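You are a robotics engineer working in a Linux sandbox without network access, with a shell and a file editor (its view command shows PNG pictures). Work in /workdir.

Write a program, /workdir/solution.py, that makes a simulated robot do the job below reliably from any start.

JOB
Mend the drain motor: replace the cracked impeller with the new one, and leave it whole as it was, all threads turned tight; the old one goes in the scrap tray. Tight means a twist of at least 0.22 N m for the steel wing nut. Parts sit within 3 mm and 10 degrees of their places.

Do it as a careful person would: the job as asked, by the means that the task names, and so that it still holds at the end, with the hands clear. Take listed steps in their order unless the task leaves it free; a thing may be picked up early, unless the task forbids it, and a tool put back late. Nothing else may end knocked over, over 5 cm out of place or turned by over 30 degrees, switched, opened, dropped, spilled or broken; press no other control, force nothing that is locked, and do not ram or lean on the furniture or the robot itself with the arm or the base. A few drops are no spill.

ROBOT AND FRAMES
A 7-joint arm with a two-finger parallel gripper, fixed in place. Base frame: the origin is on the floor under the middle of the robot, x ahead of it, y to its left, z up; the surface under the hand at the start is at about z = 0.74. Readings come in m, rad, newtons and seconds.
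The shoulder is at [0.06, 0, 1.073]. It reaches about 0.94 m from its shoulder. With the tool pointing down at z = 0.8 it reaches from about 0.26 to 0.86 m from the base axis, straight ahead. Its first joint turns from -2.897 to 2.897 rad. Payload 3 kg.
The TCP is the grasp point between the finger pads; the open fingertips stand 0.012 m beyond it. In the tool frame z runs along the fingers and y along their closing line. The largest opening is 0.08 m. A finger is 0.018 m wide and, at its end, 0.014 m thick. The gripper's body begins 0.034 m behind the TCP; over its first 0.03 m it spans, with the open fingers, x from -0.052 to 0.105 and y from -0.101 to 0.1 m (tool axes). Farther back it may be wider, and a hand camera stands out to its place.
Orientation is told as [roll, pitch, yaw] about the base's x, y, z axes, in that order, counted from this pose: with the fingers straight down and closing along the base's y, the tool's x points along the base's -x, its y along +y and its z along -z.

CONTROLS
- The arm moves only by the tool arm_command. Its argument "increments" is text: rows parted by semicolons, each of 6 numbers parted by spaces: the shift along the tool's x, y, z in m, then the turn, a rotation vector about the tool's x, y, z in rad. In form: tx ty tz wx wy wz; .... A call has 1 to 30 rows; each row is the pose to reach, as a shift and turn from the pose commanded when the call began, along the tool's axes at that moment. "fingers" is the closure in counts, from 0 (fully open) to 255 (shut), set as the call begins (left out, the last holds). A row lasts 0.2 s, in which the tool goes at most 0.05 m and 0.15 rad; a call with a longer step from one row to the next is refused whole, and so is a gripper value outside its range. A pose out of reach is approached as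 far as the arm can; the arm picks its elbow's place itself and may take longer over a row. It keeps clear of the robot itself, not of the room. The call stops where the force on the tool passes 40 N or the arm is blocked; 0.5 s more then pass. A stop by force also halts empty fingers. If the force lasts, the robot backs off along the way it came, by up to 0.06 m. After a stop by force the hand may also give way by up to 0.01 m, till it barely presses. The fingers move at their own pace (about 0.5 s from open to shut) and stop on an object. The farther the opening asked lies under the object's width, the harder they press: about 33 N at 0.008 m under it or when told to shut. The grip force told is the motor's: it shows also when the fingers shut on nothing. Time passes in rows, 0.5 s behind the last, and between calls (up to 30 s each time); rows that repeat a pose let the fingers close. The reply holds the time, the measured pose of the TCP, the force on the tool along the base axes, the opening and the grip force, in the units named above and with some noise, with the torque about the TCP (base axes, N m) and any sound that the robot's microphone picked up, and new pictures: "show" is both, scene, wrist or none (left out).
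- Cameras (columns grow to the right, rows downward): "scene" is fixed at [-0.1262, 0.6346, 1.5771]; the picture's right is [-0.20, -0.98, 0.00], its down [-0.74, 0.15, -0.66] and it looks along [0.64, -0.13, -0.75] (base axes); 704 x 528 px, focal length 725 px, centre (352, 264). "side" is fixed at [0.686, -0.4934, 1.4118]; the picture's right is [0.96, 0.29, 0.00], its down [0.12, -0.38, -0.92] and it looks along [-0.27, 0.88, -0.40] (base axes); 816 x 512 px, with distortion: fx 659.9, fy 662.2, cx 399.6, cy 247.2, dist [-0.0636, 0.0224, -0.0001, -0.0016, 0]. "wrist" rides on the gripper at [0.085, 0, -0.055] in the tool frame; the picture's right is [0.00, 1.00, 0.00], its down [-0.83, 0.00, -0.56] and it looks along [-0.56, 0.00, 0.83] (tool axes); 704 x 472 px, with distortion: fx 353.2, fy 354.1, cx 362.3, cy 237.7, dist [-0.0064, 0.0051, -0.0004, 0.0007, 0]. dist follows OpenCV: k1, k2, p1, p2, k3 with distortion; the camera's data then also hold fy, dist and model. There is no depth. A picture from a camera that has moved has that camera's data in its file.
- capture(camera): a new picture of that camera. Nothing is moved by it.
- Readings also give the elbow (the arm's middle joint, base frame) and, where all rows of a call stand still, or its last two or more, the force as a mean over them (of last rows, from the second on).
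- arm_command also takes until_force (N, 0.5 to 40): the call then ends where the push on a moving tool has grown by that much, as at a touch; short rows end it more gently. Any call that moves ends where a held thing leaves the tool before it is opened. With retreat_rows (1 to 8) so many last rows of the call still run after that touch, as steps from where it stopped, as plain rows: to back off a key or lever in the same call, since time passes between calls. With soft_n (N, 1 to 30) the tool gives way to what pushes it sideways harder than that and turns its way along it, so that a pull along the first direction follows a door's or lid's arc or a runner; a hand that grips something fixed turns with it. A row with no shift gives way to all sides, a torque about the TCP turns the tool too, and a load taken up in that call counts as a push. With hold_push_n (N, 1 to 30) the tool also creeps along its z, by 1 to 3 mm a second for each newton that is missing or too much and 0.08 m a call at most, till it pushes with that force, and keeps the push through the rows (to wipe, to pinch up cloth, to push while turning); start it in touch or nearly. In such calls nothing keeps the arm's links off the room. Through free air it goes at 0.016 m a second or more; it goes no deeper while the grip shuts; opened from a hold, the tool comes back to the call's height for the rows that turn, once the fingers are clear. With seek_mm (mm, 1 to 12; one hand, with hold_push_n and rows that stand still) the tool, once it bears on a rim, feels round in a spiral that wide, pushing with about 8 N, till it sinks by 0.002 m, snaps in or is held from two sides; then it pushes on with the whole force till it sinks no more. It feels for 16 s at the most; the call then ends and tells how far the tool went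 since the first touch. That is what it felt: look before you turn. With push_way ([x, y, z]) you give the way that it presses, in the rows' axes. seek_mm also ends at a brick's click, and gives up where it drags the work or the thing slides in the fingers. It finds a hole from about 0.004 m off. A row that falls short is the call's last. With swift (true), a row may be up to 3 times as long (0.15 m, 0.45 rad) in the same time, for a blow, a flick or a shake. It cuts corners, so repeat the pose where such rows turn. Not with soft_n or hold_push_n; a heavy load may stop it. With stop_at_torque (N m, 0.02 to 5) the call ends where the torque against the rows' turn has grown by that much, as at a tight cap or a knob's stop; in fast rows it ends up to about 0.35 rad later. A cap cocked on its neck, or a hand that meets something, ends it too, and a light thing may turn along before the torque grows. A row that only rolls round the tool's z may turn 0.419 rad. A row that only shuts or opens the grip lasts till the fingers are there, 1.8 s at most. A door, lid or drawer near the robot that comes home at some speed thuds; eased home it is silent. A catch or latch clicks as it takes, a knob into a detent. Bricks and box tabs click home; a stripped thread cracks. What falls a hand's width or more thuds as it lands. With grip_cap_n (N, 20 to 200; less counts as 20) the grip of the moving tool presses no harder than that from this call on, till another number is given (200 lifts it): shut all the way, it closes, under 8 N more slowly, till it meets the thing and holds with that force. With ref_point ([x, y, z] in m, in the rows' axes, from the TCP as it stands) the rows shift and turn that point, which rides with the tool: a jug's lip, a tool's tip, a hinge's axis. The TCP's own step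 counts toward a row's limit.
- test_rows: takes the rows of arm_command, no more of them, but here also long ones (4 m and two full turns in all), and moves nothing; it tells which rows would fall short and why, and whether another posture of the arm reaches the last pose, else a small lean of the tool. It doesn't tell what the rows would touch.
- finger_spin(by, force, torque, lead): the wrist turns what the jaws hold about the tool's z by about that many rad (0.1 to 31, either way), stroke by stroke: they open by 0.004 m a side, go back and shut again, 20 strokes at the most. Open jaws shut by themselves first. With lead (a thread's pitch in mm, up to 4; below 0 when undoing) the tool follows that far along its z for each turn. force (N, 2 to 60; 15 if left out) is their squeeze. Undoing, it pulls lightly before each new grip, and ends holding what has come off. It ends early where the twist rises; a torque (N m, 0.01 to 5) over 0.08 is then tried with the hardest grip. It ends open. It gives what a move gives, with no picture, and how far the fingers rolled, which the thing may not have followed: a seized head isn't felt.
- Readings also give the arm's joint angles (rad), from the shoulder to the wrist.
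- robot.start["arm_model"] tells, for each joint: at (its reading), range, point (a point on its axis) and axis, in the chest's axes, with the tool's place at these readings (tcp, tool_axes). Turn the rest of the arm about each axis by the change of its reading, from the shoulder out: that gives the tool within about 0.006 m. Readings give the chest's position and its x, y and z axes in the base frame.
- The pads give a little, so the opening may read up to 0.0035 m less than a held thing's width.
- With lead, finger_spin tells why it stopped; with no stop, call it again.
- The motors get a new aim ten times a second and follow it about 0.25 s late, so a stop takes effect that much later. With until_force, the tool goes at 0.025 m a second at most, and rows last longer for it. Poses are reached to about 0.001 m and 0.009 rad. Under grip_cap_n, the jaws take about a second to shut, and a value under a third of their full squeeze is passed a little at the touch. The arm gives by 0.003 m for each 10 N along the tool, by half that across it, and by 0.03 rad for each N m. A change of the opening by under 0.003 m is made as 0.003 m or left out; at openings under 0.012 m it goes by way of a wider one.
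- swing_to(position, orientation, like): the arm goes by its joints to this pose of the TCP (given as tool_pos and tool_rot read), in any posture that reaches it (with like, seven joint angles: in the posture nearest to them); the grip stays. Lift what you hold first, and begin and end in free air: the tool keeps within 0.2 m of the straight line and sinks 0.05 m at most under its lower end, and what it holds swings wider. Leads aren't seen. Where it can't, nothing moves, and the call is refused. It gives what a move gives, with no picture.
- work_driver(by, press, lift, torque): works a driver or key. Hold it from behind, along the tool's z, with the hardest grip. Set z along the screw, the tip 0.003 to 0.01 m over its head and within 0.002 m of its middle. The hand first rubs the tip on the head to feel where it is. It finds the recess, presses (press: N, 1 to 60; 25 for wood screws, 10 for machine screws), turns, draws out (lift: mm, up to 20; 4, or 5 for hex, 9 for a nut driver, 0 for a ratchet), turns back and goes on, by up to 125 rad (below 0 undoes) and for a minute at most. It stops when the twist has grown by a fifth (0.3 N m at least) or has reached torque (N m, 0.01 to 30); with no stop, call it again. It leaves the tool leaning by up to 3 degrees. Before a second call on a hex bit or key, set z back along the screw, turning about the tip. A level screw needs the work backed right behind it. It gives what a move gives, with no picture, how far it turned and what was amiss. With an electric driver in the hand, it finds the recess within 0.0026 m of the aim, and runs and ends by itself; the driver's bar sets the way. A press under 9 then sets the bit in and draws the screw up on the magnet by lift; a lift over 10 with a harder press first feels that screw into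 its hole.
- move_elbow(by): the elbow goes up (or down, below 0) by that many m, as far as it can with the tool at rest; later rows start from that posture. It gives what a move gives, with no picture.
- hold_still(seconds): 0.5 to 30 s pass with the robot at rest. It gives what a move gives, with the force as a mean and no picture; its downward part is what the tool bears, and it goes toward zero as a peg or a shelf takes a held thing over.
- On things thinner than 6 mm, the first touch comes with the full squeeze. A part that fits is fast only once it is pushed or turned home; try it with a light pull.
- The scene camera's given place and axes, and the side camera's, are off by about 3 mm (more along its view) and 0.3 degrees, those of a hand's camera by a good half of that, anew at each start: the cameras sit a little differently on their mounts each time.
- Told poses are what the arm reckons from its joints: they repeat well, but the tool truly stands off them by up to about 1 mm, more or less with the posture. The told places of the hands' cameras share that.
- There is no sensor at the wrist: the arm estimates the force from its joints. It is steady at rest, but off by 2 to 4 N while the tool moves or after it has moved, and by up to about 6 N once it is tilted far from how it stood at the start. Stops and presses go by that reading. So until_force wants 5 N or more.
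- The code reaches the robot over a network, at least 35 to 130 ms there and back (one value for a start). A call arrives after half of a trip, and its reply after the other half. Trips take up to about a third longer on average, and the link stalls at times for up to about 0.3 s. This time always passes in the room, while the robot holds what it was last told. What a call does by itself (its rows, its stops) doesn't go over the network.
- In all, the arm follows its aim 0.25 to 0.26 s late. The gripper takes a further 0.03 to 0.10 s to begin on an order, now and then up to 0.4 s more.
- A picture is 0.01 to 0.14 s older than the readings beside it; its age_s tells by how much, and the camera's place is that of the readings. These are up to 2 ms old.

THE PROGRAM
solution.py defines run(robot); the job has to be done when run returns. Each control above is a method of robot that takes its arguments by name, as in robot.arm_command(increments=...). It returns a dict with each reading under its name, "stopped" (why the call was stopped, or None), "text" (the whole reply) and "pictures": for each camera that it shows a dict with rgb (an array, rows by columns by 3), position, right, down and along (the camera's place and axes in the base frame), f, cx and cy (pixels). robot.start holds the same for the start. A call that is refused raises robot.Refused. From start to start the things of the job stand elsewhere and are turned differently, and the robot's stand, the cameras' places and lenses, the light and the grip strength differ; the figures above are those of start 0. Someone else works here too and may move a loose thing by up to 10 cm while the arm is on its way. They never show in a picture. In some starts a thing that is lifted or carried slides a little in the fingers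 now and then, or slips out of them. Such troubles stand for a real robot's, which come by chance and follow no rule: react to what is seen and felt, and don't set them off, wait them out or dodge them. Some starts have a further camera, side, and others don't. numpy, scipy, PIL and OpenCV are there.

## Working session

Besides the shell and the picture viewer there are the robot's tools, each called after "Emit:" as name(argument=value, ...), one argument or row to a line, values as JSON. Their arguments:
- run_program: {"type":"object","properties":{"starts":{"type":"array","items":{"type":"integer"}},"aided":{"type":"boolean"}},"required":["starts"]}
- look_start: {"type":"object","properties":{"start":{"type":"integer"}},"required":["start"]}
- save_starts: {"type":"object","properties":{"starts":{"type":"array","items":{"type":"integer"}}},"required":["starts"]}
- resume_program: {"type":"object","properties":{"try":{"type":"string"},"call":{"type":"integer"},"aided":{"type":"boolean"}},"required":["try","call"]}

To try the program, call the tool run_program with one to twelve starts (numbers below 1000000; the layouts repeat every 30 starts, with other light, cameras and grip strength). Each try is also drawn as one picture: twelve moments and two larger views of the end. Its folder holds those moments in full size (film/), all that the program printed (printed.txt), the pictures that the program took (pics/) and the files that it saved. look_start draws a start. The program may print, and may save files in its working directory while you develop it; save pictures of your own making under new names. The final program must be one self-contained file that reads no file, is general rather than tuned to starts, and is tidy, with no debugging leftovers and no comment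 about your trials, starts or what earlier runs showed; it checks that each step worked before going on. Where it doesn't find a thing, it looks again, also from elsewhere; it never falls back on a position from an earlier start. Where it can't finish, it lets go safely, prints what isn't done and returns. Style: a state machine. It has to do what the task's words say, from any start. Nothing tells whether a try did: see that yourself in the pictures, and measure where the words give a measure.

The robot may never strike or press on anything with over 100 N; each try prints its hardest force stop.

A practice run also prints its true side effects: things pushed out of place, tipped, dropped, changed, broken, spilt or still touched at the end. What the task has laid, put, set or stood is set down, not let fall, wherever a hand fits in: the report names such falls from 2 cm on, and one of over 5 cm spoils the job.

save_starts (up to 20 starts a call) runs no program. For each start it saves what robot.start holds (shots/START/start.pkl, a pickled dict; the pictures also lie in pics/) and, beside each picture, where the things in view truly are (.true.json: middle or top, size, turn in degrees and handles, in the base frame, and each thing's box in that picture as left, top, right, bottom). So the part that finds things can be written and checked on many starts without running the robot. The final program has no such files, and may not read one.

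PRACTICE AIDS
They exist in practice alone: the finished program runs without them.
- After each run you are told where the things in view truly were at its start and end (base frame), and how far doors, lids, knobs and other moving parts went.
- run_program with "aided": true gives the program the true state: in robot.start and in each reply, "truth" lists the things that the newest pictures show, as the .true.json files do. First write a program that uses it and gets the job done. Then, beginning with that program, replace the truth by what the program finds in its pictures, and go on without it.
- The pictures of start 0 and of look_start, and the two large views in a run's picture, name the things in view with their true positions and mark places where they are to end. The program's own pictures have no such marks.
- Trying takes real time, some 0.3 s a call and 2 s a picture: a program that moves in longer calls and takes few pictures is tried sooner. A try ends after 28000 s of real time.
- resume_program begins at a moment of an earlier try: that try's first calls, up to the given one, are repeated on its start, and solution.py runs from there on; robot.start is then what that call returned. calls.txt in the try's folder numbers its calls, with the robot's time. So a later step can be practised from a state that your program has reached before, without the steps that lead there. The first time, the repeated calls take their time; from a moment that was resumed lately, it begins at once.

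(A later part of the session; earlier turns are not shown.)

```bash
cd /workdir; cat > summ.py <<'E'
import json,glob,pickle,numpy as np,os
for s in range(40):
    if not os.path.exists(f'shots/{s}'): continue
    d=pickle.load(open(f'shots/{s}/start.pkl','rb'))
    th={}
    for f in glob.glob(f'shots/{s}/pics/*.true.json'):
        for t in json.load(open(f))['things']:
            c=t.get('centre',t.get('top'))
            th[(t['name'],tuple(c))]=t
    print(s,np.round(d['tool_pos'],3),np.round(d['tool_rot'],2),list(d['pictures']), np.round(d['pictures']['scene']['position'],2))
    for (n,c),t in sorted(th.items()): print('    ',n,c,t['size'],t['yaw'],t.get('tilt'),t.get('foot_top_z'))
d=pickle.load(open(f'shots/0/start.pkl','rb'))
for k,v in d.items():
    if k!='pictures': print(k,v)
print({k:(v if k!='rgb' else v.shape) for k,v in d['pictures']['wrist'].items()})
E
python3 summ.py
```

```text
0 [0.338 0.292 1.133] [0. 0. 0.] ['scene', 'wrist', 'side'] [-0.13  0.63  1.58]
     impeller cover (0.356, 0.575, 0.859) [0.134, 0.108, 0.07] -45.0 0 [0.824, 0.894]
     new impeller (0.476, 0.635, 0.754) [0.052, 0.052, 0.028] 53.0 0 [0.74, 0.768]
     scrap tray (0.541, 0.474, 0.744) [0.108, 0.078] 82.0 None None
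     steel wing nut (0.327, 0.628, 0.872) [0.038, 0.014, 0.021] -45.0 0 [0.862, 0.883]
     steel wing nut (0.409, 0.546, 0.872) [0.038, 0.014, 0.021] -45.0 0 [0.862, 0.883]
1 [0.51  0.209 1.113] [0. 0. 0.] ['scene', 'wrist', 'side'] [-0.49  0.58  1.83]
     feed board (0.523, 0.163, 0.746) [0.252, 0.044, 0.012] 45.0 0 [0.74, 0.752]
     feed board (0.576, 0.11, 0.746) [0.252, 0.044, 0.012] 45.0 0 [0.74, 0.752]
     impeller cover (0.25, 0.469, 0.859) [0.134, 0.108, 0.07] -45.0 0 [0.824, 0.894]
     new impeller (0.46, 0.402, 0.754) [0.052, 0.052, 0.028] 177.0 0 [0.74, 0.768]
     pressure bar (0.622, 0.064, 0.747) [0.248, 0.022, 0.014] 45.0 0 [0.74, 0.754]
     scrap tray (0.378, 0.315, 0.744) [0.108, 0.078] -45.0 None None
     scrap tray (0.378, 0.315, 0.754) [0.12, 0.09, 0.028] -45.0 0 [0.74, 0.768]
     steel wing nut (0.221, 0.522, 0.872) [0.038, 0.014, 0.021] -45.0 0 [0.862, 0.883]
     steel wing nut (0.303, 0.44, 0.872) [0.038, 0.014, 0.021] -45.0 0 [0.862, 0.883]
     wringer leaflet (0.816, 0.3, 0.873) [0.42, 0.193, 0.265] -45.0 0 [0.74, 1.005]
2 [-0.005  0.456  1.114] [-0.  0. -0.] ['scene', 'wrist', 'side'] [ 0.15 -0.16  1.37]
     impeller cover (0.179, 0.611, 0.859) [0.134, 0.108, 0.07] -45.0 0 [0.824, 0.894]
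     new impeller (0.379, 0.508, 0.754) [0.052, 0.052, 0.028] 31.0 0 [0.74, 0.768]
     scrap tray (0.28, 0.454, 0.744) [0.108, 0.078] -35.0 None None
     steel wing nut (0.15, 0.663, 0.872) [0.038, 0.014, 0.021] -45.0 0 [0.862, 0.883]
     steel wing nut (0.232, 0.581, 0.872) [0.038, 0.014, 0.021] -45.0 0 [0.862, 0.883]
3 [0.508 0.219 1.069] [ 0.  0. -0.] ['scene', 'wrist', 'side'] [-0.52  0.55  1.78]
     feed board (0.559, 0.339, 0.746) [0.252, 0.044, 0.012] 45.0 0 [0.74, 0.752]
     feed board (0.612, 0.286, 0.746) [0.252, 0.044, 0.012] 45.0 0 [0.74, 0.752]
     impeller cover (0.286, 0.646, 0.859) [0.134, 0.108, 0.07] -45.0 0 [0.824, 0.894]
     new impeller (0.488, 0.435, 0.754) [0.052, 0.052, 0.028] -62.0 0 [0.74, 0.768]
     pressure bar (0.658, 0.24, 0.747) [0.248, 0.022, 0.014] 45.0 0 [0.74, 0.754]
     scrap tray (0.424, 0.542, 0.744) [0.108, 0.078] -149.0 None None
     steel wing nut (0.256, 0.699, 0.872) [0.038, 0.014, 0.021] -45.0 0 [0.862, 0.883]
     steel wing nut (0.338, 0.617, 0.872) [0.038, 0.014, 0.021] -45.0 0 [0.862, 0.883]
     top bridge (0.717, 0.181, 0.75) [0.248, 0.082, 0.021] 45.0 0 [0.74, 0.761]
4 [0.037 0.416 1.1  ] [ 0. -0.  0.] ['scene', 'wrist', 'side'] [ 0.48 -0.12  1.88]
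     impeller cover (0.25, 0.611, 0.859) [0.134, 0.108, 0.07] -45.0 0 [0.824, 0.894]
     new impeller (0.459, 0.506, 0.754) [0.052, 0.052, 0.028] -36.0 0 [0.74, 0.768]
     scrap tray (0.378, 0.456, 0.744) [0.108, 0.078] -45.0 None None
     steel wing nut (0.221, 0.663, 0.872) [0.038, 0.014, 0.021] -45.0 0 [0.862, 0.883]
     steel wing nut (0.303, 0.581, 0.872) [0.038, 0.014, 0.021] -45.0 0 [0.862, 0.883]
5 [-0.03   0.427  1.084] [0. 0. 0.] ['scene', 'wrist', 'side'] [-0.7   0.54  2.2 ]
     impeller cover (0.286, 0.505, 0.859) [0.134, 0.108, 0.07] -45.0 0 [0.824, 0.894]
     new impeller (0.61, 0.359, 0.754) [0.052, 0.052, 0.028] 74.0 0 [0.74, 0.768]
     scrap tray (0.46, 0.317, 0.744) [0.108, 0.078] 147.0 None None
     steel wing nut (0.256, 0.557, 0.872) [0.038, 0.014, 0.021] -45.0 0 [0.862, 0.883]
     steel wing nut (0.338, 0.475, 0.872) [0.038, 0.014, 0.021] -45.0 0 [0.862, 0.883]
6 [-0.078  0.412  1.094] [0. 0. 0.] ['scene', 'wrist', 'side'] [-0.47  0.57  1.47]
     impeller cover (0.286, 0.646, 0.859) [0.134, 0.108, 0.07] -45.0 0 [0.824, 0.894]
     new impeller (0.574, 0.484, 0.754) [0.052, 0.052, 0.028] 93.0 0 [0.74, 0.768]
     scrap tray (0.386, 0.526, 0.744) [0.108, 0.078] -31.0 None None
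     steel wing nut (0.256, 0.699, 0.872) [0.038, 0.014, 0.021] -45.0 0 [0.862, 0.883]
     steel wing nut (0.338, 0.617, 0.872) [0.038, 0.014, 0.021] -45.0 0 [0.862, 0.883]
7 [0.518 0.197 1.088] [ 0.  0. -0.] ['scene', 'wrist', 'side'] [-0.29  0.62  1.93]
     feed board (0.559, 0.339, 0.746) [0.252, 0.044, 0.012] 45.0 0 [0.74, 0.752]
     feed board (0.612, 0.286, 0.746) [0.252, 0.044, 0.012] 45.0 0 [0.74, 0.752]
     impeller cover (0.286, 0.646, 0.859) [0.134, 0.108, 0.07] -45.0 0 [0.824, 0.894]
     new impeller (0.422, 0.53, 0.754) [0.052, 0.052, 0.028] -177.0 0 [0.74, 0.768]
     pressure bar (0.658, 0.24, 0.747) [0.248, 0.022, 0.014] 45.0 0 [0.74, 0.754]
     scrap tray (0.491, 0.455, 0.744) [0.108, 0.078] -131.0 None None
     scrap tray (0.491, 0.455, 0.754) [0.12, 0.09, 0.028] -131.0 0 [0.74, 0.768]
     steel wing nut (0.256, 0.699, 0.872) [0.038, 0.014, 0.021] -45.0 0 [0.862, 0.883]
     steel wing nut (0.338, 0.617, 0.872) [0.038, 0.014, 0.021] -45.0 0 [0.862, 0.883]
     top bridge (0.717, 0.181, 0.75) [0.248, 0.082, 0.021] 45.0 0 [0.74, 0.761]
8 [0.162 0.457 1.175] [0. 0. 0.] ['scene', 'wrist', 'side'] [ 0.39 -0.14  1.51]
     impeller cover (0.25, 0.469, 0.859) [0.134, 0.108, 0.07] -45.0 0 [0.824, 0.894]
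     new impeller (0.241, 0.635, 0.754) [0.052, 0.052, 0.028] 90.0 0 [0.74, 0.768]
     scrap tray (0.43, 0.413, 0.744) [0.108, 0.078] 179.0 None None
     steel wing nut (0.221, 0.522, 0.872) [0.038, 0.014, 0.021] -45.0 0 [0.862, 0.883]
     steel wing nut (0.303, 0.44, 0.872) [0.038, 0.014, 0.021] -45.0 0 [0.862, 0.883]
9 [0.363 0.211 1.109] [ 0. -0.  0.] ['scene', 'wrist', 'side'] [-0.06  0.53  1.61]
     impeller cover (0.356, 0.575, 0.859) [0.134, 0.108, 0.07] -45.0 0 [0.824, 0.894]
     new impeller (0.68, 0.44, 0.754) [0.052, 0.052, 0.028] -150.0 0 [0.74, 0.768]
     scrap tray (0.54, 0.534, 0.744) [0.108, 0.078] -54.0 None None
     steel wing nut (0.327, 0.628, 0.872) [0.038, 0.014, 0.021] -45.0 0 [0.862, 0.883]
     steel wing nut (0.409, 0.546, 0.872) [0.038, 0.014, 0.021] -45.0 0 [0.862, 0.883]
10 [0.469 0.199 1.12 ] [0. 0. 0.] ['scene', 'wrist', 'side'] [ 0.2  -0.35  1.39]
     feed board (0.453, 0.233, 0.746) [0.252, 0.044, 0.012] 45.0 0 [0.74, 0.752]
     feed board (0.506, 0.18, 0.746) [0.252, 0.044, 0.012] 45.0 0 [0.74, 0.752]
     impeller cover (0.179, 0.54, 0.859) [0.134, 0.108, 0.07] -45.0 0 [0.824, 0.894]
     new impeller (0.405, 0.356, 0.754) [0.052, 0.052, 0.028] -20.0 0 [0.74, 0.768]
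     pressure bar (0.552, 0.134, 0.747) [0.248, 0.022, 0.014] 45.0 0 [0.74, 0.754]
     scrap tray (0.274, 0.438, 0.744) [0.108, 0.078] -134.0 None None
     steel wing nut (0.15, 0.593, 0.872) [0.038, 0.014, 0.021] -45.0 0 [0.862, 0.883]
     steel wing nut (0.232, 0.511, 0.872) [0.038, 0.014, 0.021] -45.0 0 [0.862, 0.883]
     top bridge (0.611, 0.075, 0.75) [0.248, 0.082, 0.021] 45.0 0 [0.74, 0.761]
     wringer leaflet (0.745, 0.37, 0.873) [0.42, 0.193, 0.265] -45.0 0 [0.74, 1.005]
11 [0.295 0.476 1.118] [ 0. -0.  0.] ['scene', 'wrist', 'side'] [-0.4   0.74  1.43]
     drain motor leaflet (0.394, 0.804, 0.873) [0.42, 0.193, 0.265] -44.0 0 [0.74, 1.005]
     feed board (0.488, 0.339, 0.746) [0.252, 0.044, 0.012] 45.0 0 [0.74, 0.752]
     impeller cover (0.215, 0.646, 0.859) [0.134, 0.108, 0.07] -45.0 0 [0.824, 0.894]
     new impeller (0.501, 0.524, 0.754) [0.052, 0.052, 0.028] -5.0 0 [0.74, 0.768]
     scrap tray (0.331, 0.508, 0.744) [0.108, 0.078] -62.0 None None
     scrap tray (0.331, 0.508, 0.754) [0.12, 0.09, 0.028] -62.0 0 [0.74, 0.768]
     steel wing nut (0.185, 0.699, 0.872) [0.038, 0.014, 0.021] -45.0 0 [0.862, 0.883]
     steel wing nut (0.267, 0.617, 0.872) [0.038, 0.014, 0.021] -45.0 0 [0.862, 0.883]
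12 [0.411 0.336 1.175] [0. 0. 0.] ['scene', 'wrist', 'side'] [-0.33  0.92  1.36]
     feed board (0.523, 0.304, 0.746) [0.252, 0.044, 0.012] 45.0 0 [0.74, 0.752]
     impeller cover (0.25, 0.611, 0.859) [0.134, 0.108, 0.07] -45.0 0 [0.824, 0.894]
     new impeller (0.478, 0.555, 0.754) [0.052, 0.052, 0.028] -69.0 0 [0.74, 0.768]
     scrap tray (0.359, 0.466, 0.744) [0.108, 0.078] -99.0 None None
     scrap tray (0.359, 0.466, 0.754) [0.12, 0.09, 0.028] -99.0 0 [0.74, 0.768]
     steel wing nut (0.221, 0.663, 0.872) [0.038, 0.014, 0.021] -45.0 0 [0.862, 0.883]
     steel wing nut (0.303, 0.581, 0.872) [0.038, 0.014, 0.021] -45.0 0 [0.862, 0.883]
13 [0.153 0.352 1.107] [-0.  0.  0.] ['scene', 'wrist', 'side'] [-0.44  0.66  1.57]
     feed board (0.417, 0.339, 0.746) [0.252, 0.044, 0.012] 45.0 0 [0.74, 0.752]
     impeller cover (0.144, 0.646, 0.859) [0.134, 0.108, 0.07] -45.0 0 [0.824, 0.894]
     new impeller (0.383, 0.569, 0.754) [0.052, 0.052, 0.028] -137.0 0 [0.74, 0.768]
     scrap tray (0.247, 0.489, 0.744) [0.108, 0.078] 61.0 None None
     scrap tray (0.247, 0.489, 0.754) [0.12, 0.09, 0.028] 61.0 0 [0.74, 0.768]
     steel wing nut (0.115, 0.699, 0.872) [0.038, 0.014, 0.021] -45.0 0 [0.862, 0.883]
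     steel wing nut (0.197, 0.617, 0.872) [0.038, 0.014, 0.021] -45.0 0 [0.862, 0.883]
14 [0.05  0.525 1.109] [-0.  0.  0.] ['scene', 'wrist', 'side'] [0.31 0.02 1.57]
     impeller cover (0.25, 0.682, 0.859) [0.134, 0.108, 0.07] -45.0 0 [0.824, 0.894]
     new impeller (0.405, 0.449, 0.754) [0.052, 0.052, 0.028] 31.0 0 [0.74, 0.768]
     scrap tray (0.35, 0.575, 0.744) [0.108, 0.078] 40.0 None None
     steel wing nut (0.221, 0.734, 0.872) [0.038, 0.014, 0.021] -45.0 0 [0.862, 0.883]
     steel wing nut (0.303, 0.652, 0.872) [0.038, 0.014, 0.021] -45.0 0 [0.862, 0.883]
15 [-0.116  0.439  1.143] [0. 0. 0.] ['scene', 'wrist', 'side'] [ 0.27 -0.23  1.4 ]
     impeller cover (0.25, 0.611, 0.859) [0.134, 0.108, 0.07] -45.0 0 [0.824, 0.894]
     new impeller (0.358, 0.368, 0.754) [0.052, 0.052, 0.028] 151.0 0 [0.74, 0.768]
     scrap tray (0.4, 0.557, 0.744) [0.108, 0.078] 89.0 None None
     steel wing nut (0.221, 0.663, 0.872) [0.038, 0.014, 0.021] -45.0 0 [0.862, 0.883]
     steel wing nut (0.303, 0.581, 0.872) [0.038, 0.014, 0.021] -45.0 0 [0.862, 0.883]
16 [0.029 0.516 1.12 ] [0. 0. 0.] ['scene', 'wrist', 'side'] [ 0.52 -0.16  1.38]
     impeller cover (0.286, 0.646, 0.859) [0.134, 0.108, 0.07] -45.0 0 [0.824, 0.894]
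     new impeller (0.467, 0.617, 0.754) [0.052, 0.052, 0.028] -147.0 0 [0.74, 0.768]
     scrap tray (0.571, 0.523, 0.744) [0.108, 0.078] 141.0 None None
     steel wing nut (0.256, 0.699, 0.872) [0.038, 0.014, 0.021] -45.0 0 [0.862, 0.883]
     steel wing nut (0.338, 0.617, 0.872) [0.038, 0.014, 0.021] -45.0 0 [0.862, 0.883]
17 [0.479 0.074 1.103] [0. 0. 0.] ['scene', 'wrist', 'side'] [0.34 0.58 1.57]
     impeller cover (0.659, 0.205, 0.859) [0.134, 0.108, 0.07] -90.0 0 [0.824, 0.894]
     new impeller (0.786, 0.153, 0.754) [0.052, 0.052, 0.028] 83.0 0 [0.74, 0.768]
     scrap tray (0.731, -0.01, 0.744) [0.108, 0.078] 45.0 None None
     scrap tray (0.731, -0.01, 0.754) [0.12, 0.09, 0.028] 45.0 0 [0.74, 0.768]
     steel wing nut (0.675, 0.147, 0.872) [0.038, 0.014, 0.021] -90.0 0 [0.862, 0.883]
     steel wing nut (0.675, 0.263, 0.872) [0.038, 0.014, 0.021] -90.0 0 [0.862, 0.883]
18 [0.365 0.32  1.165] [0. 0. 0.] ['scene', 'wrist', 'side'] [-0.32  0.79  1.48]
     feed board (0.488, 0.269, 0.746) [0.252, 0.044, 0.012] 45.0 0 [0.74, 0.752]
     impeller cover (0.215, 0.575, 0.859) [0.134, 0.108, 0.07] -45.0 0 [0.824, 0.894]
     new impeller (0.393, 0.565, 0.754) [0.052, 0.052, 0.028] -156.0 0 [0.74, 0.768]
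     scrap tray (0.307, 0.427, 0.744) [0.108, 0.078] -176.0 None None
     scrap tray (0.307, 0.427, 0.754) [0.12, 0.09, 0.028] -176.0 0 [0.74, 0.768]
     steel wing nut (0.185, 0.628, 0.872) [0.038, 0.014, 0.021] -45.0 0 [0.862, 0.883]
     steel wing nut (0.267, 0.546, 0.872) [0.038, 0.014, 0.021] -45.0 0 [0.862, 0.883]
19 [0.081 0.524 1.157] [0. 0. 0.] ['scene', 'wrist', 'side'] [-0.38  0.69  1.37]
     impeller cover (0.286, 0.646, 0.859) [0.134, 0.108, 0.07] -45.0 0 [0.824, 0.894]
     new impeller (0.411, 0.572, 0.754) [0.052, 0.052, 0.028] -177.0 0 [0.74, 0.768]
     scrap tray (0.491, 0.449, 0.744) [0.108, 0.078] 147.0 None None
     steel wing nut (0.256, 0.699, 0.872) [0.038, 0.014, 0.021] -45.0 0 [0.862, 0.883]
     steel wing nut (0.338, 0.617, 0.872) [0.038, 0.014, 0.021] -45.0 0 [0.862, 0.883]
20 [ 0.347 -0.171  1.126] [0. 0. 0.] ['scene', 'wrist', 'side'] [ 1.06 -0.13  1.64]
     impeller cover (0.595, 0.159, 0.859) [0.134, 0.108, 0.07] 0.0 0 [0.824, 0.894]
     new impeller (0.615, 0.254, 0.754) [0.052, 0.052, 0.028] -64.0 0 [0.74, 0.768]
     scrap tray (0.788, 0.132, 0.744) [0.108, 0.078] 11.0 None None
     steel wing nut (0.537, 0.175, 0.872) [0.038, 0.014, 0.021] 0.0 0 [0.862, 0.883]
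     steel wing nut (0.653, 0.175, 0.872) [0.038, 0.014, 0.021] 0.0 0 [0.862, 0.883]
21 [0.472 0.234 1.133] [0. 0. 0.] ['scene', 'wrist', 'side'] [-0.43  0.69  1.83]
     feed board (0.523, 0.233, 0.746) [0.252, 0.044, 0.012] 45.0 0 [0.74, 0.752]
     feed board (0.576, 0.18, 0.746) [0.252, 0.044, 0.012] 45.0 0 [0.74, 0.752]
     impeller cover (0.25, 0.54, 0.859) [0.134, 0.108, 0.07] -45.0 0 [0.824, 0.894]
     new impeller (0.411, 0.515, 0.754) [0.052, 0.052, 0.028] 45.0 0 [0.74, 0.768]
     pressure bar (0.622, 0.134, 0.747) [0.248, 0.022, 0.014] 45.0 0 [0.74, 0.754]
     scrap tray (0.32, 0.411, 0.744) [0.108, 0.078] 49.0 None None
     steel wing nut (0.221, 0.593, 0.872) [0.038, 0.014, 0.021] -45.0 0 [0.862, 0.883]
     steel wing nut (0.303, 0.511, 0.872) [0.038, 0.014, 0.021] -45.0 0 [0.862, 0.883]
22 [-0.102  0.474  1.162] [0. 0. 0.] ['scene', 'wrist', 'side'] [ 0.31 -0.08  1.53]
     impeller cover (0.25, 0.682, 0.859) [0.134, 0.108, 0.07] -45.0 0 [0.824, 0.894]
     new impeller (0.518, 0.596, 0.754) [0.052, 0.052, 0.028] -91.0 0 [0.74, 0.768]
     scrap tray (0.407, 0.562, 0.744) [0.108, 0.078] 141.0 None None
     steel wing nut (0.221, 0.734, 0.872) [0.038, 0.014, 0.021] -45.0 0 [0.862, 0.883]
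     steel wing nut (0.303, 0.652, 0.872) [0.038, 0.014, 0.021] -45.0 0 [0.862, 0.883]
23 [ 0.477 -0.244  1.124] [0. 0. 0.] ['scene', 'wrist', 'side'] [0.33 0.47 1.63]
     feed board (0.585, -0.28, 0.746) [0.252, 0.044, 0.012] 0.0 0 [0.74, 0.752]
     feed board (0.585, -0.205, 0.746) [0.252, 0.044, 0.012] 0.0 0 [0.74, 0.752]
     impeller cover (0.609, 0.205, 0.859) [0.134, 0.108, 0.07] -90.0 0 [0.824, 0.894]
     new impeller (0.719, 0.229, 0.754) [0.052, 0.052, 0.028] 87.0 0 [0.74, 0.768]
     pressure bar (0.585, -0.345, 0.747) [0.248, 0.022, 0.014] 0.0 0 [0.74, 0.754]
     scrap tray (0.673, 0.036, 0.744) [0.108, 0.078] -80.0 None None
     steel wing nut (0.625, 0.147, 0.872) [0.038, 0.014, 0.021] -90.0 0 [0.862, 0.883]
     steel wing nut (0.625, 0.263, 0.872) [0.038, 0.014, 0.021] -90.0 0 [0.862, 0.883]
     top bridge (0.585, -0.429, 0.75) [0.248, 0.082, 0.021] 0.0 0 [0.74, 0.761]
24 [0.471 0.286 1.135] [0. 0. 0.] ['scene', 'wrist', 'side'] [-0.3   0.51  1.56]
     feed board (0.559, 0.198, 0.746) [0.252, 0.044, 0.012] 45.0 0 [0.74, 0.752]
     feed board (0.612, 0.145, 0.746) [0.252, 0.044, 0.012] 45.0 0 [0.74, 0.752]
     impeller cover (0.286, 0.505, 0.859) [0.134, 0.108, 0.07] -45.0 0 [0.824, 0.894]
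     new impeller (0.248, 0.426, 0.754) [0.052, 0.052, 0.028] -80.0 0 [0.74, 0.768]
     scrap tray (0.474, 0.453, 0.744) [0.108, 0.078] -2.0 None None
     scrap tray (0.474, 0.453, 0.754) [0.12, 0.09, 0.028] -2.0 0 [0.74, 0.768]
     steel wing nut (0.256, 0.557, 0.872) [0.038, 0.014, 0.021] -45.0 0 [0.862, 0.883]
     steel wing nut (0.338, 0.475, 0.872) [0.038, 0.014, 0.021] -45.0 0 [0.862, 0.883]
25 [0.5   0.073 1.113] [0. 0. 0.] ['scene', 'wrist', 'side'] [0.24 0.82 1.9 ]
     feed board (0.585, -0.155, 0.746) [0.252, 0.044, 0.012] 0.0 0 [0.74, 0.752]
     impeller cover (0.609, 0.255, 0.859) [0.134, 0.108, 0.07] -90.0 0 [0.824, 0.894]
     new impeller (0.542, 0.096, 0.754) [0.052, 0.052, 0.028] 104.0 0 [0.74, 0.768]
     scrap tray (0.691, 0.121, 0.744) [0.108, 0.078] 179.0 None None
     scrap tray (0.691, 0.121, 0.754) [0.12, 0.09, 0.028] 179.0 0 [0.74, 0.768]
     steel wing nut (0.625, 0.197, 0.872) [0.038, 0.014, 0.021] -90.0 0 [0.862, 0.883]
     steel wing nut (0.625, 0.313, 0.872) [0.038, 0.014, 0.021] -90.0 0 [0.862, 0.883]
26 [ 0.455 -0.168  1.082] [ 0.  0. -0.] ['scene', 'wrist', 'side'] [0.07 0.94 1.76]
     feed board (0.585, -0.18, 0.746) [0.252, 0.044, 0.012] 0.0 0 [0.74, 0.752]
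     feed board (0.585, -0.105, 0.746) [0.252, 0.044, 0.012] 0.0 0 [0.74, 0.752]
     impeller cover (0.609, 0.305, 0.859) [0.134, 0.108, 0.07] -90.0 0 [0.824, 0.894]
     new impeller (0.705, 0.18, 0.754) [0.052, 0.052, 0.028] -54.0 0 [0.74, 0.768]
     pressure bar (0.585, -0.245, 0.747) [0.248, 0.022, 0.014] 0.0 0 [0.74, 0.754]
     scrap tray (0.59, 0.153, 0.744) [0.108, 0.078] -99.0 None None
     steel wing nut (0.625, 0.247, 0.872) [0.038, 0.014, 0.021] -90.0 0 [0.862, 0.883]
     steel wing nut (0.625, 0.363, 0.872) [0.038, 0.014, 0.021] -90.0 0 [0.862, 0.883]
     top bridge (0.585, -0.329, 0.75) [0.248, 0.082, 0.021] 0.0 0 [0.74, 0.761]
27 [0.06  0.435 1.146] [ 0. -0.  0.] ['scene', 'wrist', 'side'] [ 0.5  -0.34  1.73]
     impeller cover (0.286, 0.646, 0.859) [0.134, 0.108, 0.07] -45.0 0 [0.824, 0.894]
     new impeller (0.529, 0.49, 0.754) [0.052, 0.052, 0.028] 113.0 0 [0.74, 0.768]
     scrap tray (0.387, 0.523, 0.744) [0.108, 0.078] 111.0 None None
     steel wing nut (0.256, 0.699, 0.872) [0.038, 0.014, 0.021] -45.0 0 [0.862, 0.883]
     steel wing nut (0.338, 0.617, 0.872) [0.038, 0.014, 0.021] -45.0 0 [0.862, 0.883]
28 [-0.048  0.396  1.162] [ 0. -0.  0.] ['scene', 'wrist', 'side'] [-0.29  0.71  1.5 ]
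     impeller cover (0.321, 0.469, 0.859) [0.134, 0.108, 0.07] -45.0 0 [0.824, 0.894]
     new impeller (0.447, 0.507, 0.754) [0.052, 0.052, 0.028] -46.0 0 [0.74, 0.768]
     scrap tray (0.422, 0.353, 0.744) [0.108, 0.078] 145.0 None None
     steel wing nut (0.291, 0.522, 0.872) [0.038, 0.014, 0.021] -45.0 0 [0.862, 0.883]
     steel wing nut (0.373, 0.44, 0.872) [0.038, 0.014, 0.021] -45.0 0 [0.862, 0.883]
29 [0.167 0.438 1.17 ] [ 0.  0. -0.] ['scene', 'wrist', 'side'] [ 0.64 -0.15  1.4 ]
     impeller cover (0.356, 0.575, 0.859) [0.134, 0.108, 0.07] -45.0 0 [0.824, 0.894]
     new impeller (0.632, 0.461, 0.754) [0.052, 0.052, 0.028] -8.0 0 [0.74, 0.768]
     scrap tray (0.484, 0.421, 0.744) [0.108, 0.078] -45.0 None None
     steel wing nut (0.327, 0.628, 0.872) [0.038, 0.014, 0.021] -45.0 0 [0.862, 0.883]
     steel wing nut (0.409, 0.546, 0.872) [0.038, 0.014, 0.021] -45.0 0 [0.862, 0.883]
30 [-0.047  0.467  1.121] [0. 0. 0.] ['scene', 'wrist', 'side'] [0.53 0.03 1.64]
     impeller cover (0.356, 0.575, 0.859) [0.134, 0.108, 0.07] -45.0 0 [0.824, 0.894]
     new impeller (0.476, 0.635, 0.754) [0.052, 0.052, 0.028] 53.0 0 [0.74, 0.768]
     scrap tray (0.541, 0.474, 0.744) [0.108, 0.078] 82.0 None None
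     steel wing nut (0.327, 0.628, 0.872) [0.038, 0.014, 0.021] -45.0 0 [0.862, 0.883]
     steel wing nut (0.409, 0.546, 0.872) [0.038, 0.014, 0.021] -45.0 0 [0.862, 0.883]
31 [-0.071  0.494  1.097] [-0.  0. -0.] ['scene', 'wrist', 'side'] [ 0.38 -0.12  1.53]
     impeller cover (0.25, 0.469, 0.859) [0.134, 0.108, 0.07] -45.0 0 [0.824, 0.894]
     new impeller (0.46, 0.402, 0.754) [0.052, 0.052, 0.028] 177.0 0 [0.74, 0.768]
     scrap tray (0.378, 0.315, 0.744) [0.108, 0.078] -45.0 None None
     steel wing nut (0.221, 0.522, 0.872) [0.038, 0.014, 0.021] -45.0 0 [0.862, 0.883]
     steel wing nut (0.303, 0.44, 0.872) [0.038, 0.014, 0.021] -45.0 0 [0.862, 0.883]
32 [0.352 0.334 1.08 ] [ 0. -0.  0.] ['scene', 'wrist', 'side'] [-0.47  0.68  1.38]
     feed board (0.453, 0.304, 0.746) [0.252, 0.044, 0.012] 45.0 0 [0.74, 0.752]
     feed board (0.506, 0.251, 0.746) [0.252, 0.044, 0.012] 45.0 0 [0.74, 0.752]
     impeller cover (0.179, 0.611, 0.859) [0.134, 0.108, 0.07] -45.0 0 [0.824, 0.894]
     new impeller (0.379, 0.508, 0.754) [0.052, 0.052, 0.028] 31.0 0 [0.74, 0.768]
     pressure bar (0.552, 0.205, 0.747) [0.248, 0.022, 0.014] 45.0 0 [0.74, 0.754]
     scrap tray (0.28, 0.454, 0.744) [0.108, 0.078] -35.0 None None
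     scrap tray (0.28, 0.454, 0.754) [0.12, 0.09, 0.028] -35.0 0 [0.74, 0.768]
     steel wing nut (0.15, 0.663, 0.872) [0.038, 0.014, 0.021] -45.0 0 [0.862, 0.883]
     steel wing nut (0.232, 0.581, 0.872) [0.038, 0.014, 0.021] -45.0 0 [0.862, 0.883]
33 [0.004 0.526 1.138] [0. 0. 0.] ['scene', 'wrist', 'side'] [ 0.56 -0.08  1.41]
     impeller cover (0.286, 0.646, 0.859) [0.134, 0.108, 0.07] -45.0 0 [0.824, 0.894]
     new impeller (0.488, 0.435, 0.754) [0.052, 0.052, 0.028] -62.0 0 [0.74, 0.768]
     scrap tray (0.424, 0.542, 0.744) [0.108, 0.078] -149.0 None None
     steel wing nut (0.256, 0.699, 0.872) [0.038, 0.014, 0.021] -45.0 0 [0.862, 0.883]
     steel wing nut (0.338, 0.617, 0.872) [0.038, 0.014, 0.021] -45.0 0 [0.862, 0.883]
34 [0.443 0.24  1.154] [0. 0. 0.] ['scene', 'wrist', 'side'] [-0.35  0.8   1.39]
     feed board (0.523, 0.304, 0.746) [0.252, 0.044, 0.012] 45.0 0 [0.74, 0.752]
     feed board (0.576, 0.251, 0.746) [0.252, 0.044, 0.012] 45.0 0 [0.74, 0.752]
     impeller cover (0.25, 0.611, 0.859) [0.134, 0.108, 0.07] -45.0 0 [0.824, 0.894]
     new impeller (0.459, 0.506, 0.754) [0.052, 0.052, 0.028] -36.0 0 [0.74, 0.768]
     pressure bar (0.622, 0.205, 0.747) [0.248, 0.022, 0.014] 45.0 0 [0.74, 0.754]
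     scrap tray (0.378, 0.456, 0.744) [0.108, 0.078] -45.0 None None
     steel wing nut (0.221, 0.663, 0.872) [0.038, 0.014, 0.021] -45.0 0 [0.862, 0.883]
     steel wing nut (0.303, 0.581, 0.872) [0.038, 0.014, 0.021] -45.0 0 [0.862, 0.883]
35 [0.358 0.393 1.133] [0. 0. 0.] ['scene', 'wrist', 'side'] [ 0.34 -0.23  1.53]
     cracked impeller (0.297, 0.516, 0.84) [0.052, 0.052, 0.028] -45.0 0 [0.826, 0.854]
     drain motor leaflet (0.409, 0.669, 0.873) [0.42, 0.193, 0.265] -48.0 0 [0.74, 1.005]
     impeller cover (0.286, 0.505, 0.859) [0.134, 0.108, 0.07] -45.0 0 [0.824, 0.894]
     new impeller (0.61, 0.359, 0.754) [0.052, 0.052, 0.028] 74.0 0 [0.74, 0.768]
     scrap tray (0.46, 0.317, 0.744) [0.108, 0.078] 147.0 None None
     scrap tray (0.46, 0.317, 0.754) [0.12, 0.09, 0.028] 147.0 0 [0.74, 0.768]
     steel wing nut (0.256, 0.557, 0.872) [0.038, 0.014, 0.021] -45.0 0 [0.862, 0.883]
     steel wing nut (0.338, 0.475, 0.872) [0.038, 0.014, 0.021] -45.0 0 [0.862, 0.883]
36 [-0.063  0.379  1.159] [0. 0. 0.] ['scene', 'wrist', 'side'] [-0.34  0.92  1.47]
     impeller cover (0.286, 0.646, 0.859) [0.134, 0.108, 0.07] -45.0 0 [0.824, 0.894]
     new impeller (0.574, 0.484, 0.754) [0.052, 0.052, 0.028] 93.0 0 [0.74, 0.768]
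     scrap tray (0.386, 0.526, 0.744) [0.108, 0.078] -31.0 None None
     steel wing nut (0.256, 0.699, 0.872) [0.038, 0.014, 0.021] -45.0 0 [0.862, 0.883]
     steel wing nut (0.338, 0.617, 0.872) [0.038, 0.014, 0.021] -45.0 0 [0.862, 0.883]
37 [0.352 0.333 1.109] [-0.  0.  0.] ['scene', 'wrist', 'side'] [-0.12  0.7   1.58]
     feed board (0.559, 0.339, 0.746) [0.252, 0.044, 0.012] 45.0 0 [0.74, 0.752]
     feed board (0.612, 0.286, 0.746) [0.252, 0.044, 0.012] 45.0 0 [0.74, 0.752]
     impeller cover (0.286, 0.646, 0.859) [0.134, 0.108, 0.07] -45.0 0 [0.824, 0.894]
     new impeller (0.422, 0.53, 0.754) [0.052, 0.052, 0.028] -177.0 0 [0.74, 0.768]
     scrap tray (0.491, 0.455, 0.744) [0.108, 0.078] -131.0 None None
     scrap tray (0.491, 0.455, 0.754) [0.12, 0.09, 0.028] -131.0 0 [0.74, 0.768]
     steel wing nut (0.256, 0.699, 0.872) [0.038, 0.014, 0.021] -45.0 0 [0.862, 0.883]
     steel wing nut (0.338, 0.617, 0.872) [0.038, 0.014, 0.021] -45.0 0 [0.862, 0.883]
38 [0.397 0.161 1.164] [0. 0. 0.] ['scene', 'wrist', 'side'] [-0.27  0.71  1.44]
     feed board (0.523, 0.163, 0.746) [0.252, 0.044, 0.012] 45.0 0 [0.74, 0.752]
     impeller cover (0.25, 0.469, 0.859) [0.134, 0.108, 0.07] -45.0 0 [0.824, 0.894]
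     new impeller (0.241, 0.635, 0.754) [0.052, 0.052, 0.028] 90.0 0 [0.74, 0.768]
     scrap tray (0.43, 0.413, 0.744) [0.108, 0.078] 179.0 None None
     steel wing nut (0.221, 0.522, 0.872) [0.038, 0.014, 0.021] -45.0 0 [0.862, 0.883]
     steel wing nut (0.303, 0.44, 0.872) [0.038, 0.014, 0.021] -45.0 0 [0.862, 0.883]
39 [0.385 0.145 1.143] [0. 0. 0.] ['scene', 'wrist', 'side'] [ 0.71 -0.07  1.53]
     impeller cover (0.356, 0.575, 0.859) [0.134, 0.108, 0.07] -45.0 0 [0.824, 0.894]
     new impeller (0.68, 0.44, 0.754) [0.052, 0.052, 0.028] -150.0 0 [0.74, 0.768]
     scrap tray (0.54, 0.534, 0.744) [0.108, 0.078] -54.0 None None
     steel wing nut (0.327, 0.628, 0.872) [0.038, 0.014, 0.021] -45.0 0 [0.862, 0.883]
     steel wing nut (0.409, 0.546, 0.872) [0.038, 0.014, 0.021] -45.0 0 [0.862, 0.883]
stopped None
text time_s: 0.0
tool_pos: [0.3376, 0.2919, 1.1334]
tool_rot: [0.0, 0.0, 0.0]
force: [0.0, 0.0, 0.0]
wrist_torque: [0.0, 0.0, 0.0]
width: 0.08
finger_force: 0.1
joint angles: [0.787, -0.487, 0.021, 2.398, 0.01, 1.229, 0.801]
elbow: [0.0061, -0.0521, 1.3912]
chest position: [0.0, 0.0, 1.073]
chest axes: [[1.0, 0.0, 0.0], [0.0, 1.0, 0.0], [0.0, 0.0, 1.0]]
time_s 0.0
tool_pos [0.3376, 0.2919, 1.1334]
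tool_rot [0.0, 0.0, 0.0]
force [0.0, 0.0, 0.0]
wrist_torque [0.0, 0.0, 0.0]
width 0.08
finger_force 0.1
joint angles [0.787, -0.487, 0.021, 2.398, 0.01, 1.229, 0.801]
elbow [0.0061, -0.0521, 1.3912]
chest position [0.0, 0.0, 1.073]
chest axes [[1.0, 0.0, 0.0], [0.0, 1.0, 0.0], [0.0, 0.0, 1.0]]
arm_model {'at': [0.78627, -0.4873, 0.02094, 2.39896, 0.01047, 1.22906, 0.80058], 'range': [[-2.86234, 2.86234], [-1.72788, 1.72788], [-2.86234, 2.86234], [0.10472, 3.03687], [-2.86234, 2.86234], [-0.57596, 3.12414], [-3.64774, 2.07694]], 'point': [[0.06, 0.0, 0.0], [0.06, 0.0, 0.0], [-0.0445, -0.1047, 0.2792], [0.0057, -0.0519, 0.3178], [0.2761, 0.2284, 0.2672], [0.2761, 0.2284, 0.2672], [0.3374, 0.2917, 0.1603]], 'axis': [[0.0, 0.0, 1.0], [-0.7078, 0.7065, 0.0], [-0.3308, -0.3315, 0.8836], [-0.7206, 0.6932, -0.0098], [0.6558, 0.677, -0.3342], [-0.7183, 0.6958, 0.0], [0.0007, 0.0008, -1.0]], 'slides': [False, False, False, False, False, False, False], 'tcp': [0.3375, 0.2918, 0.0603], 'tool_axes': [[-1.0, -0.0007, -0.0007], [-0.0007, 1.0, 0.0008], [0.0007, 0.0008, -1.0]]}
{'position': array([0.2528, 0.2919, 1.1882]), 'right': array([-0.0018,  1.    ,  0.001 ]), 'down': array([0.8269, 0.0009, 0.5623]), 'along': array([ 0.5623,  0.0018, -0.8269]), 'f': 353.2, 'cx': 362.3, 'cy': 237.7, 'fy': 354.1, 'dist': array([-0.0064,  0.0051, -0.0004,  0.0007,  0.    ]), 'model': 'radial', 'age_s': 0.043, 'rgb': (472, 704, 3)}
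```

```bash
cd /workdir; cat > mont.py <<'E'
import cv2,sys,numpy as np
def mont(files,out,cols,w=None,labels=None):
    ims=[]
    for i,f in enumerate(files):
        im=cv2.imread(f) if isinstance(f,str) else f.copy()
        if w: im=cv2.resize(im,(w,int(im.shape[0]*w/im.shape[1])),interpolation=cv2.INTER_AREA if w<im.shape[1] else cv2.INTER_CUBIC)
        if labels: cv2.putText(im,str(labels[i]),(3,16),0,0.55,(0,255,255),2)
        ims.append(im)
    H=max(i.shape[0] for i in ims);W=max(i.shape[1] for i in ims)
    rows=(len(ims)+cols-1)//cols
    o=np.zeros((H*rows,W*cols,3),np.uint8)
    for k,im in enumerate(ims):
        o[k//cols*H:k//cols*H+im.shape[0],k%cols*W:k%cols*W+im.shape[1]]=im
    cv2.imwrite(out,o)
if __name__=='__main__':
    import os
    mont(sys.argv[4:],sys.argv[1],int(sys.argv[2]),int(sys.argv[3]) or None,[os.path.basename(f)[:-4] for f in sys.argv[4:]])
E
mkdir -p v; python3 -c "
from mont import *
S=[1,2,5,8,11,14,17,20,23,24,25,26]
mont([f'shots/{s}/pics/000_scene.png' for s in S],'v/a.png',4,480,S)
im=cv2.imread('shots/0/pics/000_scene.png')
cv2.imwrite('v/b.png',cv2.resize(im[70:480,0:420],None,fx=3,fy=3,interpolation=cv2.INTER_CUBIC))
"
```

```text
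(no output)
```

View /workdir/v/a.png

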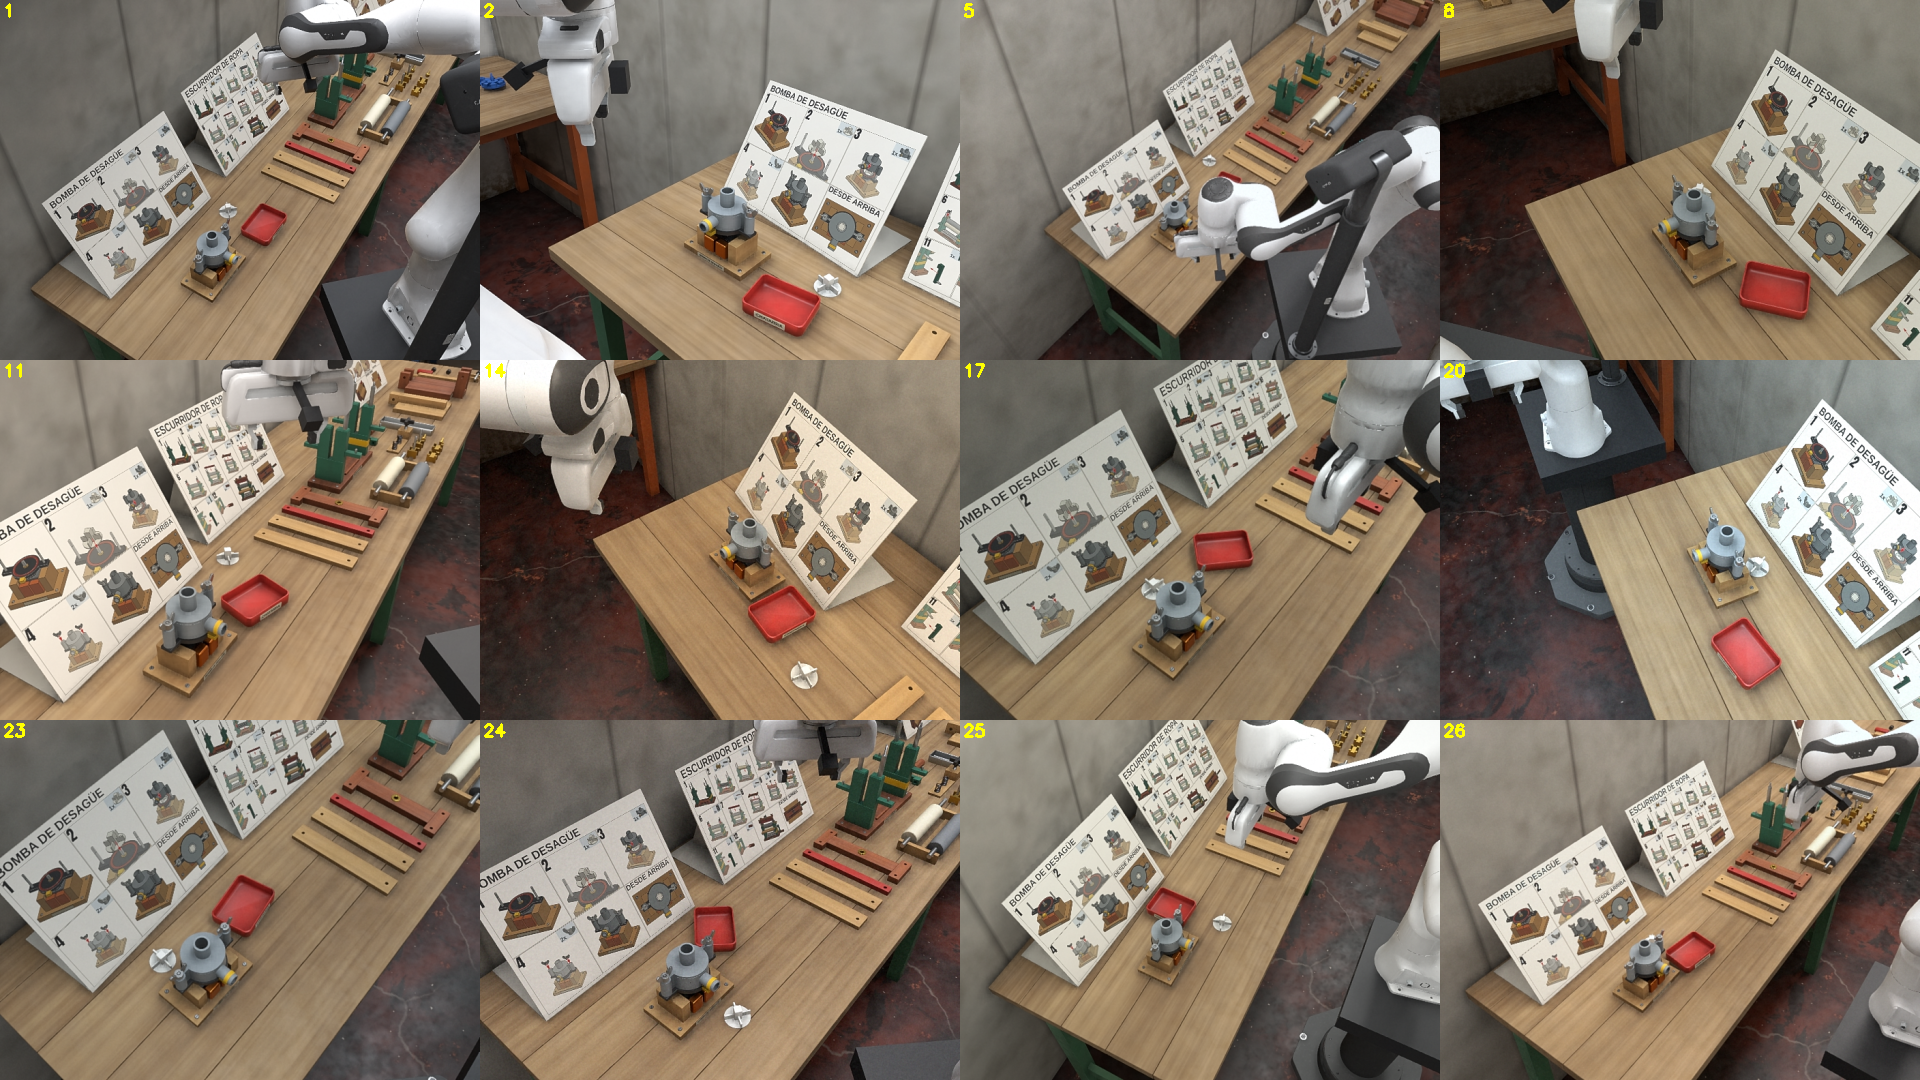

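View /workdir/v/b.png

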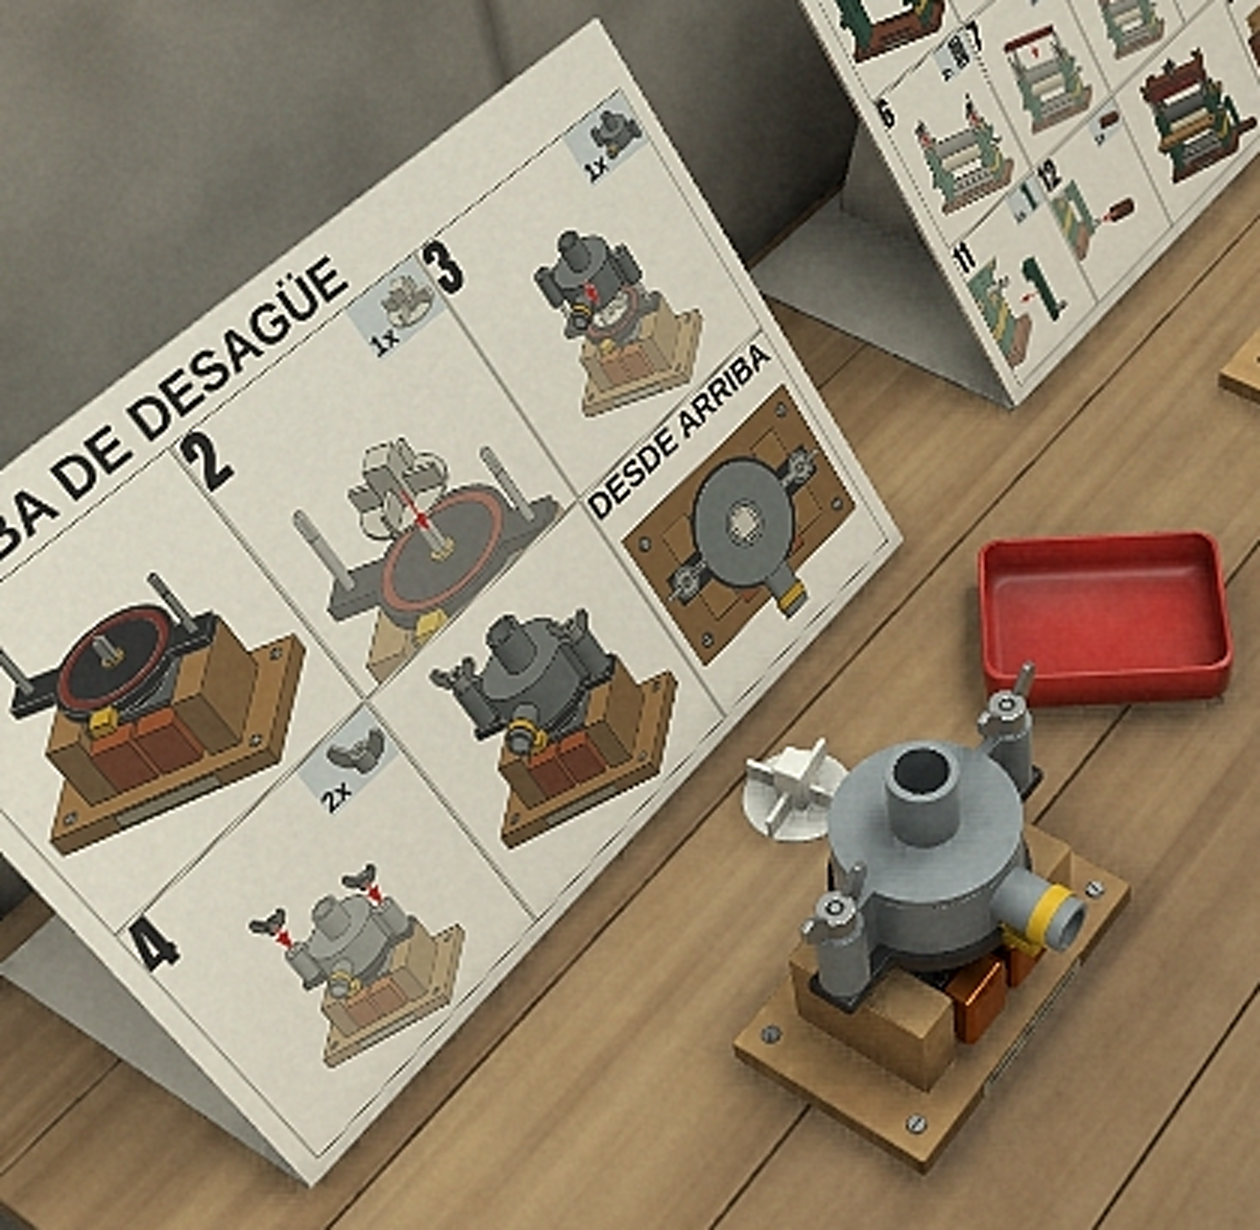

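```bash
cd /workdir; cat > base.py <<'E'
import numpy as np, cv2, pickle
from scipy.spatial.transform import Rotation as Rot
R0=np.diag([-1.,1.,-1.])
def rot_of(rpy): return Rot.from_euler('xyz',rpy).as_matrix()@R0
def down(yaw,pitch=0.0): return Rot.from_euler('z',yaw).as_matrix()@Rot.from_euler('y',pitch).as_matrix()@R0
class Arm:
    def __init__(s,robot):
        s.r=robot; s.note(robot.start); s.n=0
    def note(s,r,tag=None):
        s.last=r; s.p=np.array(r['tool_pos']); s.R=rot_of(r['tool_rot'])
        if tag: print('--',tag,'|',r['text'].replace('\n',' ; '))
        return r
    def rows(s,p,R,step=0.04,turn=0.14,rest=0):
        d=s.R.T@(np.array(p)-s.p); w=Rot.from_matrix(s.R.T@R).as_rotvec()
        n=int(max(1,np.ceil(np.linalg.norm(d)/step),np.ceil(np.linalg.norm(w)/turn)))
        return [np.r_[d,w]*(i+1)/n for i in range(n)]+[np.r_[d,w]]*rest
    def cmd(s,rows,tag=None,**k):
        return s.note(s.r.arm_command(increments='; '.join(' '.join('%.5f'%v for v in r) for r in rows),**k),tag)
    def go(s,p,R=None,step=0.04,turn=0.14,rest=0,tag=None,**k):
        R=s.R if R is None else R
        while True:
            rows=s.rows(p,R,step,turn,rest)
            if len(rows)<=30: return s.cmd(rows,tag,**k)
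            r=s.cmd(rows[:25],tag,**k)
            if r['stopped']: return r
    def fine(s,p,R=None,tag=None,**k):
        R=s.R if R is None else R
        s.go(p,R,**k); return s.go(p,R,rest=1,tag=tag)
    def grip(s,w,tag=None,**k):
        return s.cmd([np.zeros(6)],tag,fingers=int(round(255*(1-w/0.08))),**k)
    def snap(s,name,cam='wrist'):
        r=s.r.capture(camera=cam); pic=r['pictures'][cam]
        pickle.dump(dict(pic=pic,p=s.p,R=s.R,width=s.last['width'],truth=r.get('truth')),open(name+'.pkl','wb'))
        return pic
def truth(r,name):
    return [t for t in r['truth'] if t['name']==name] if isinstance(r['truth'],list) else [t for t in r['truth']['things'] if t['name']==name]
E
cat > e1.py <<'E'
def run(robot):
    print(robot.start['truth'])
    a=Arm(robot)
    nuts=[np.array(t['centre']) for t in truth(robot.start,'steel wing nut')]
    C=(nuts[0]+nuts[1])/2; yaw=np.radians(truth(robot.start,'impeller cover')[0]['yaw'])+np.pi/2
    b=np.array([np.cos(yaw),np.sin(yaw),0]); l=np.array([-b[1],b[0],0]); Z=np.array([0,0,1.])
    imp=np.array(truth(robot.start,'new impeller')[0]['centre'])
    R=down(yaw)
    a.fine(C-0.05*b+0.2*Z,R,tag='over'); a.snap('over')
    a.fine(C+0.07*Z,R,tag='c'); a.snap('c0')
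    a.fine(C+0.05*b+0.06*Z,R,tag='c'); a.snap('c1')
    for i,n in enumerate(nuts):
        a.fine(n+0.06*Z,R)
        a.fine(n+0.03*Z,R,tag='nut'); a.snap('nut%d'%i)
        a.fine(n+0.06*Z,R)
    a.fine(nuts[1]+0.06*Z,down(yaw+np.pi/2)); a.snap('nutside')
    a.fine(C+0.1*Z,R)
    a.fine([imp[0],imp[1],0.97],R)
    a.fine(imp+0.09*Z,R,tag='imp'); a.snap('imp0')
    a.fine(imp+0.04*Z,R,tag='imp'); a.snap('imp1')
    a.fine([imp[0],imp[1],0.97],R)
    a.fine(C-0.15*b+0.1*Z,R)
    a.fine(C-0.12*b-0.03*Z,down(yaw,-0.6),tag='front'); a.snap('front')
    r=robot.capture(camera='wrist'); print(r.keys(), r['text'])
E
cat base.py e1.py > solution.py
```

```text
(no output)
```

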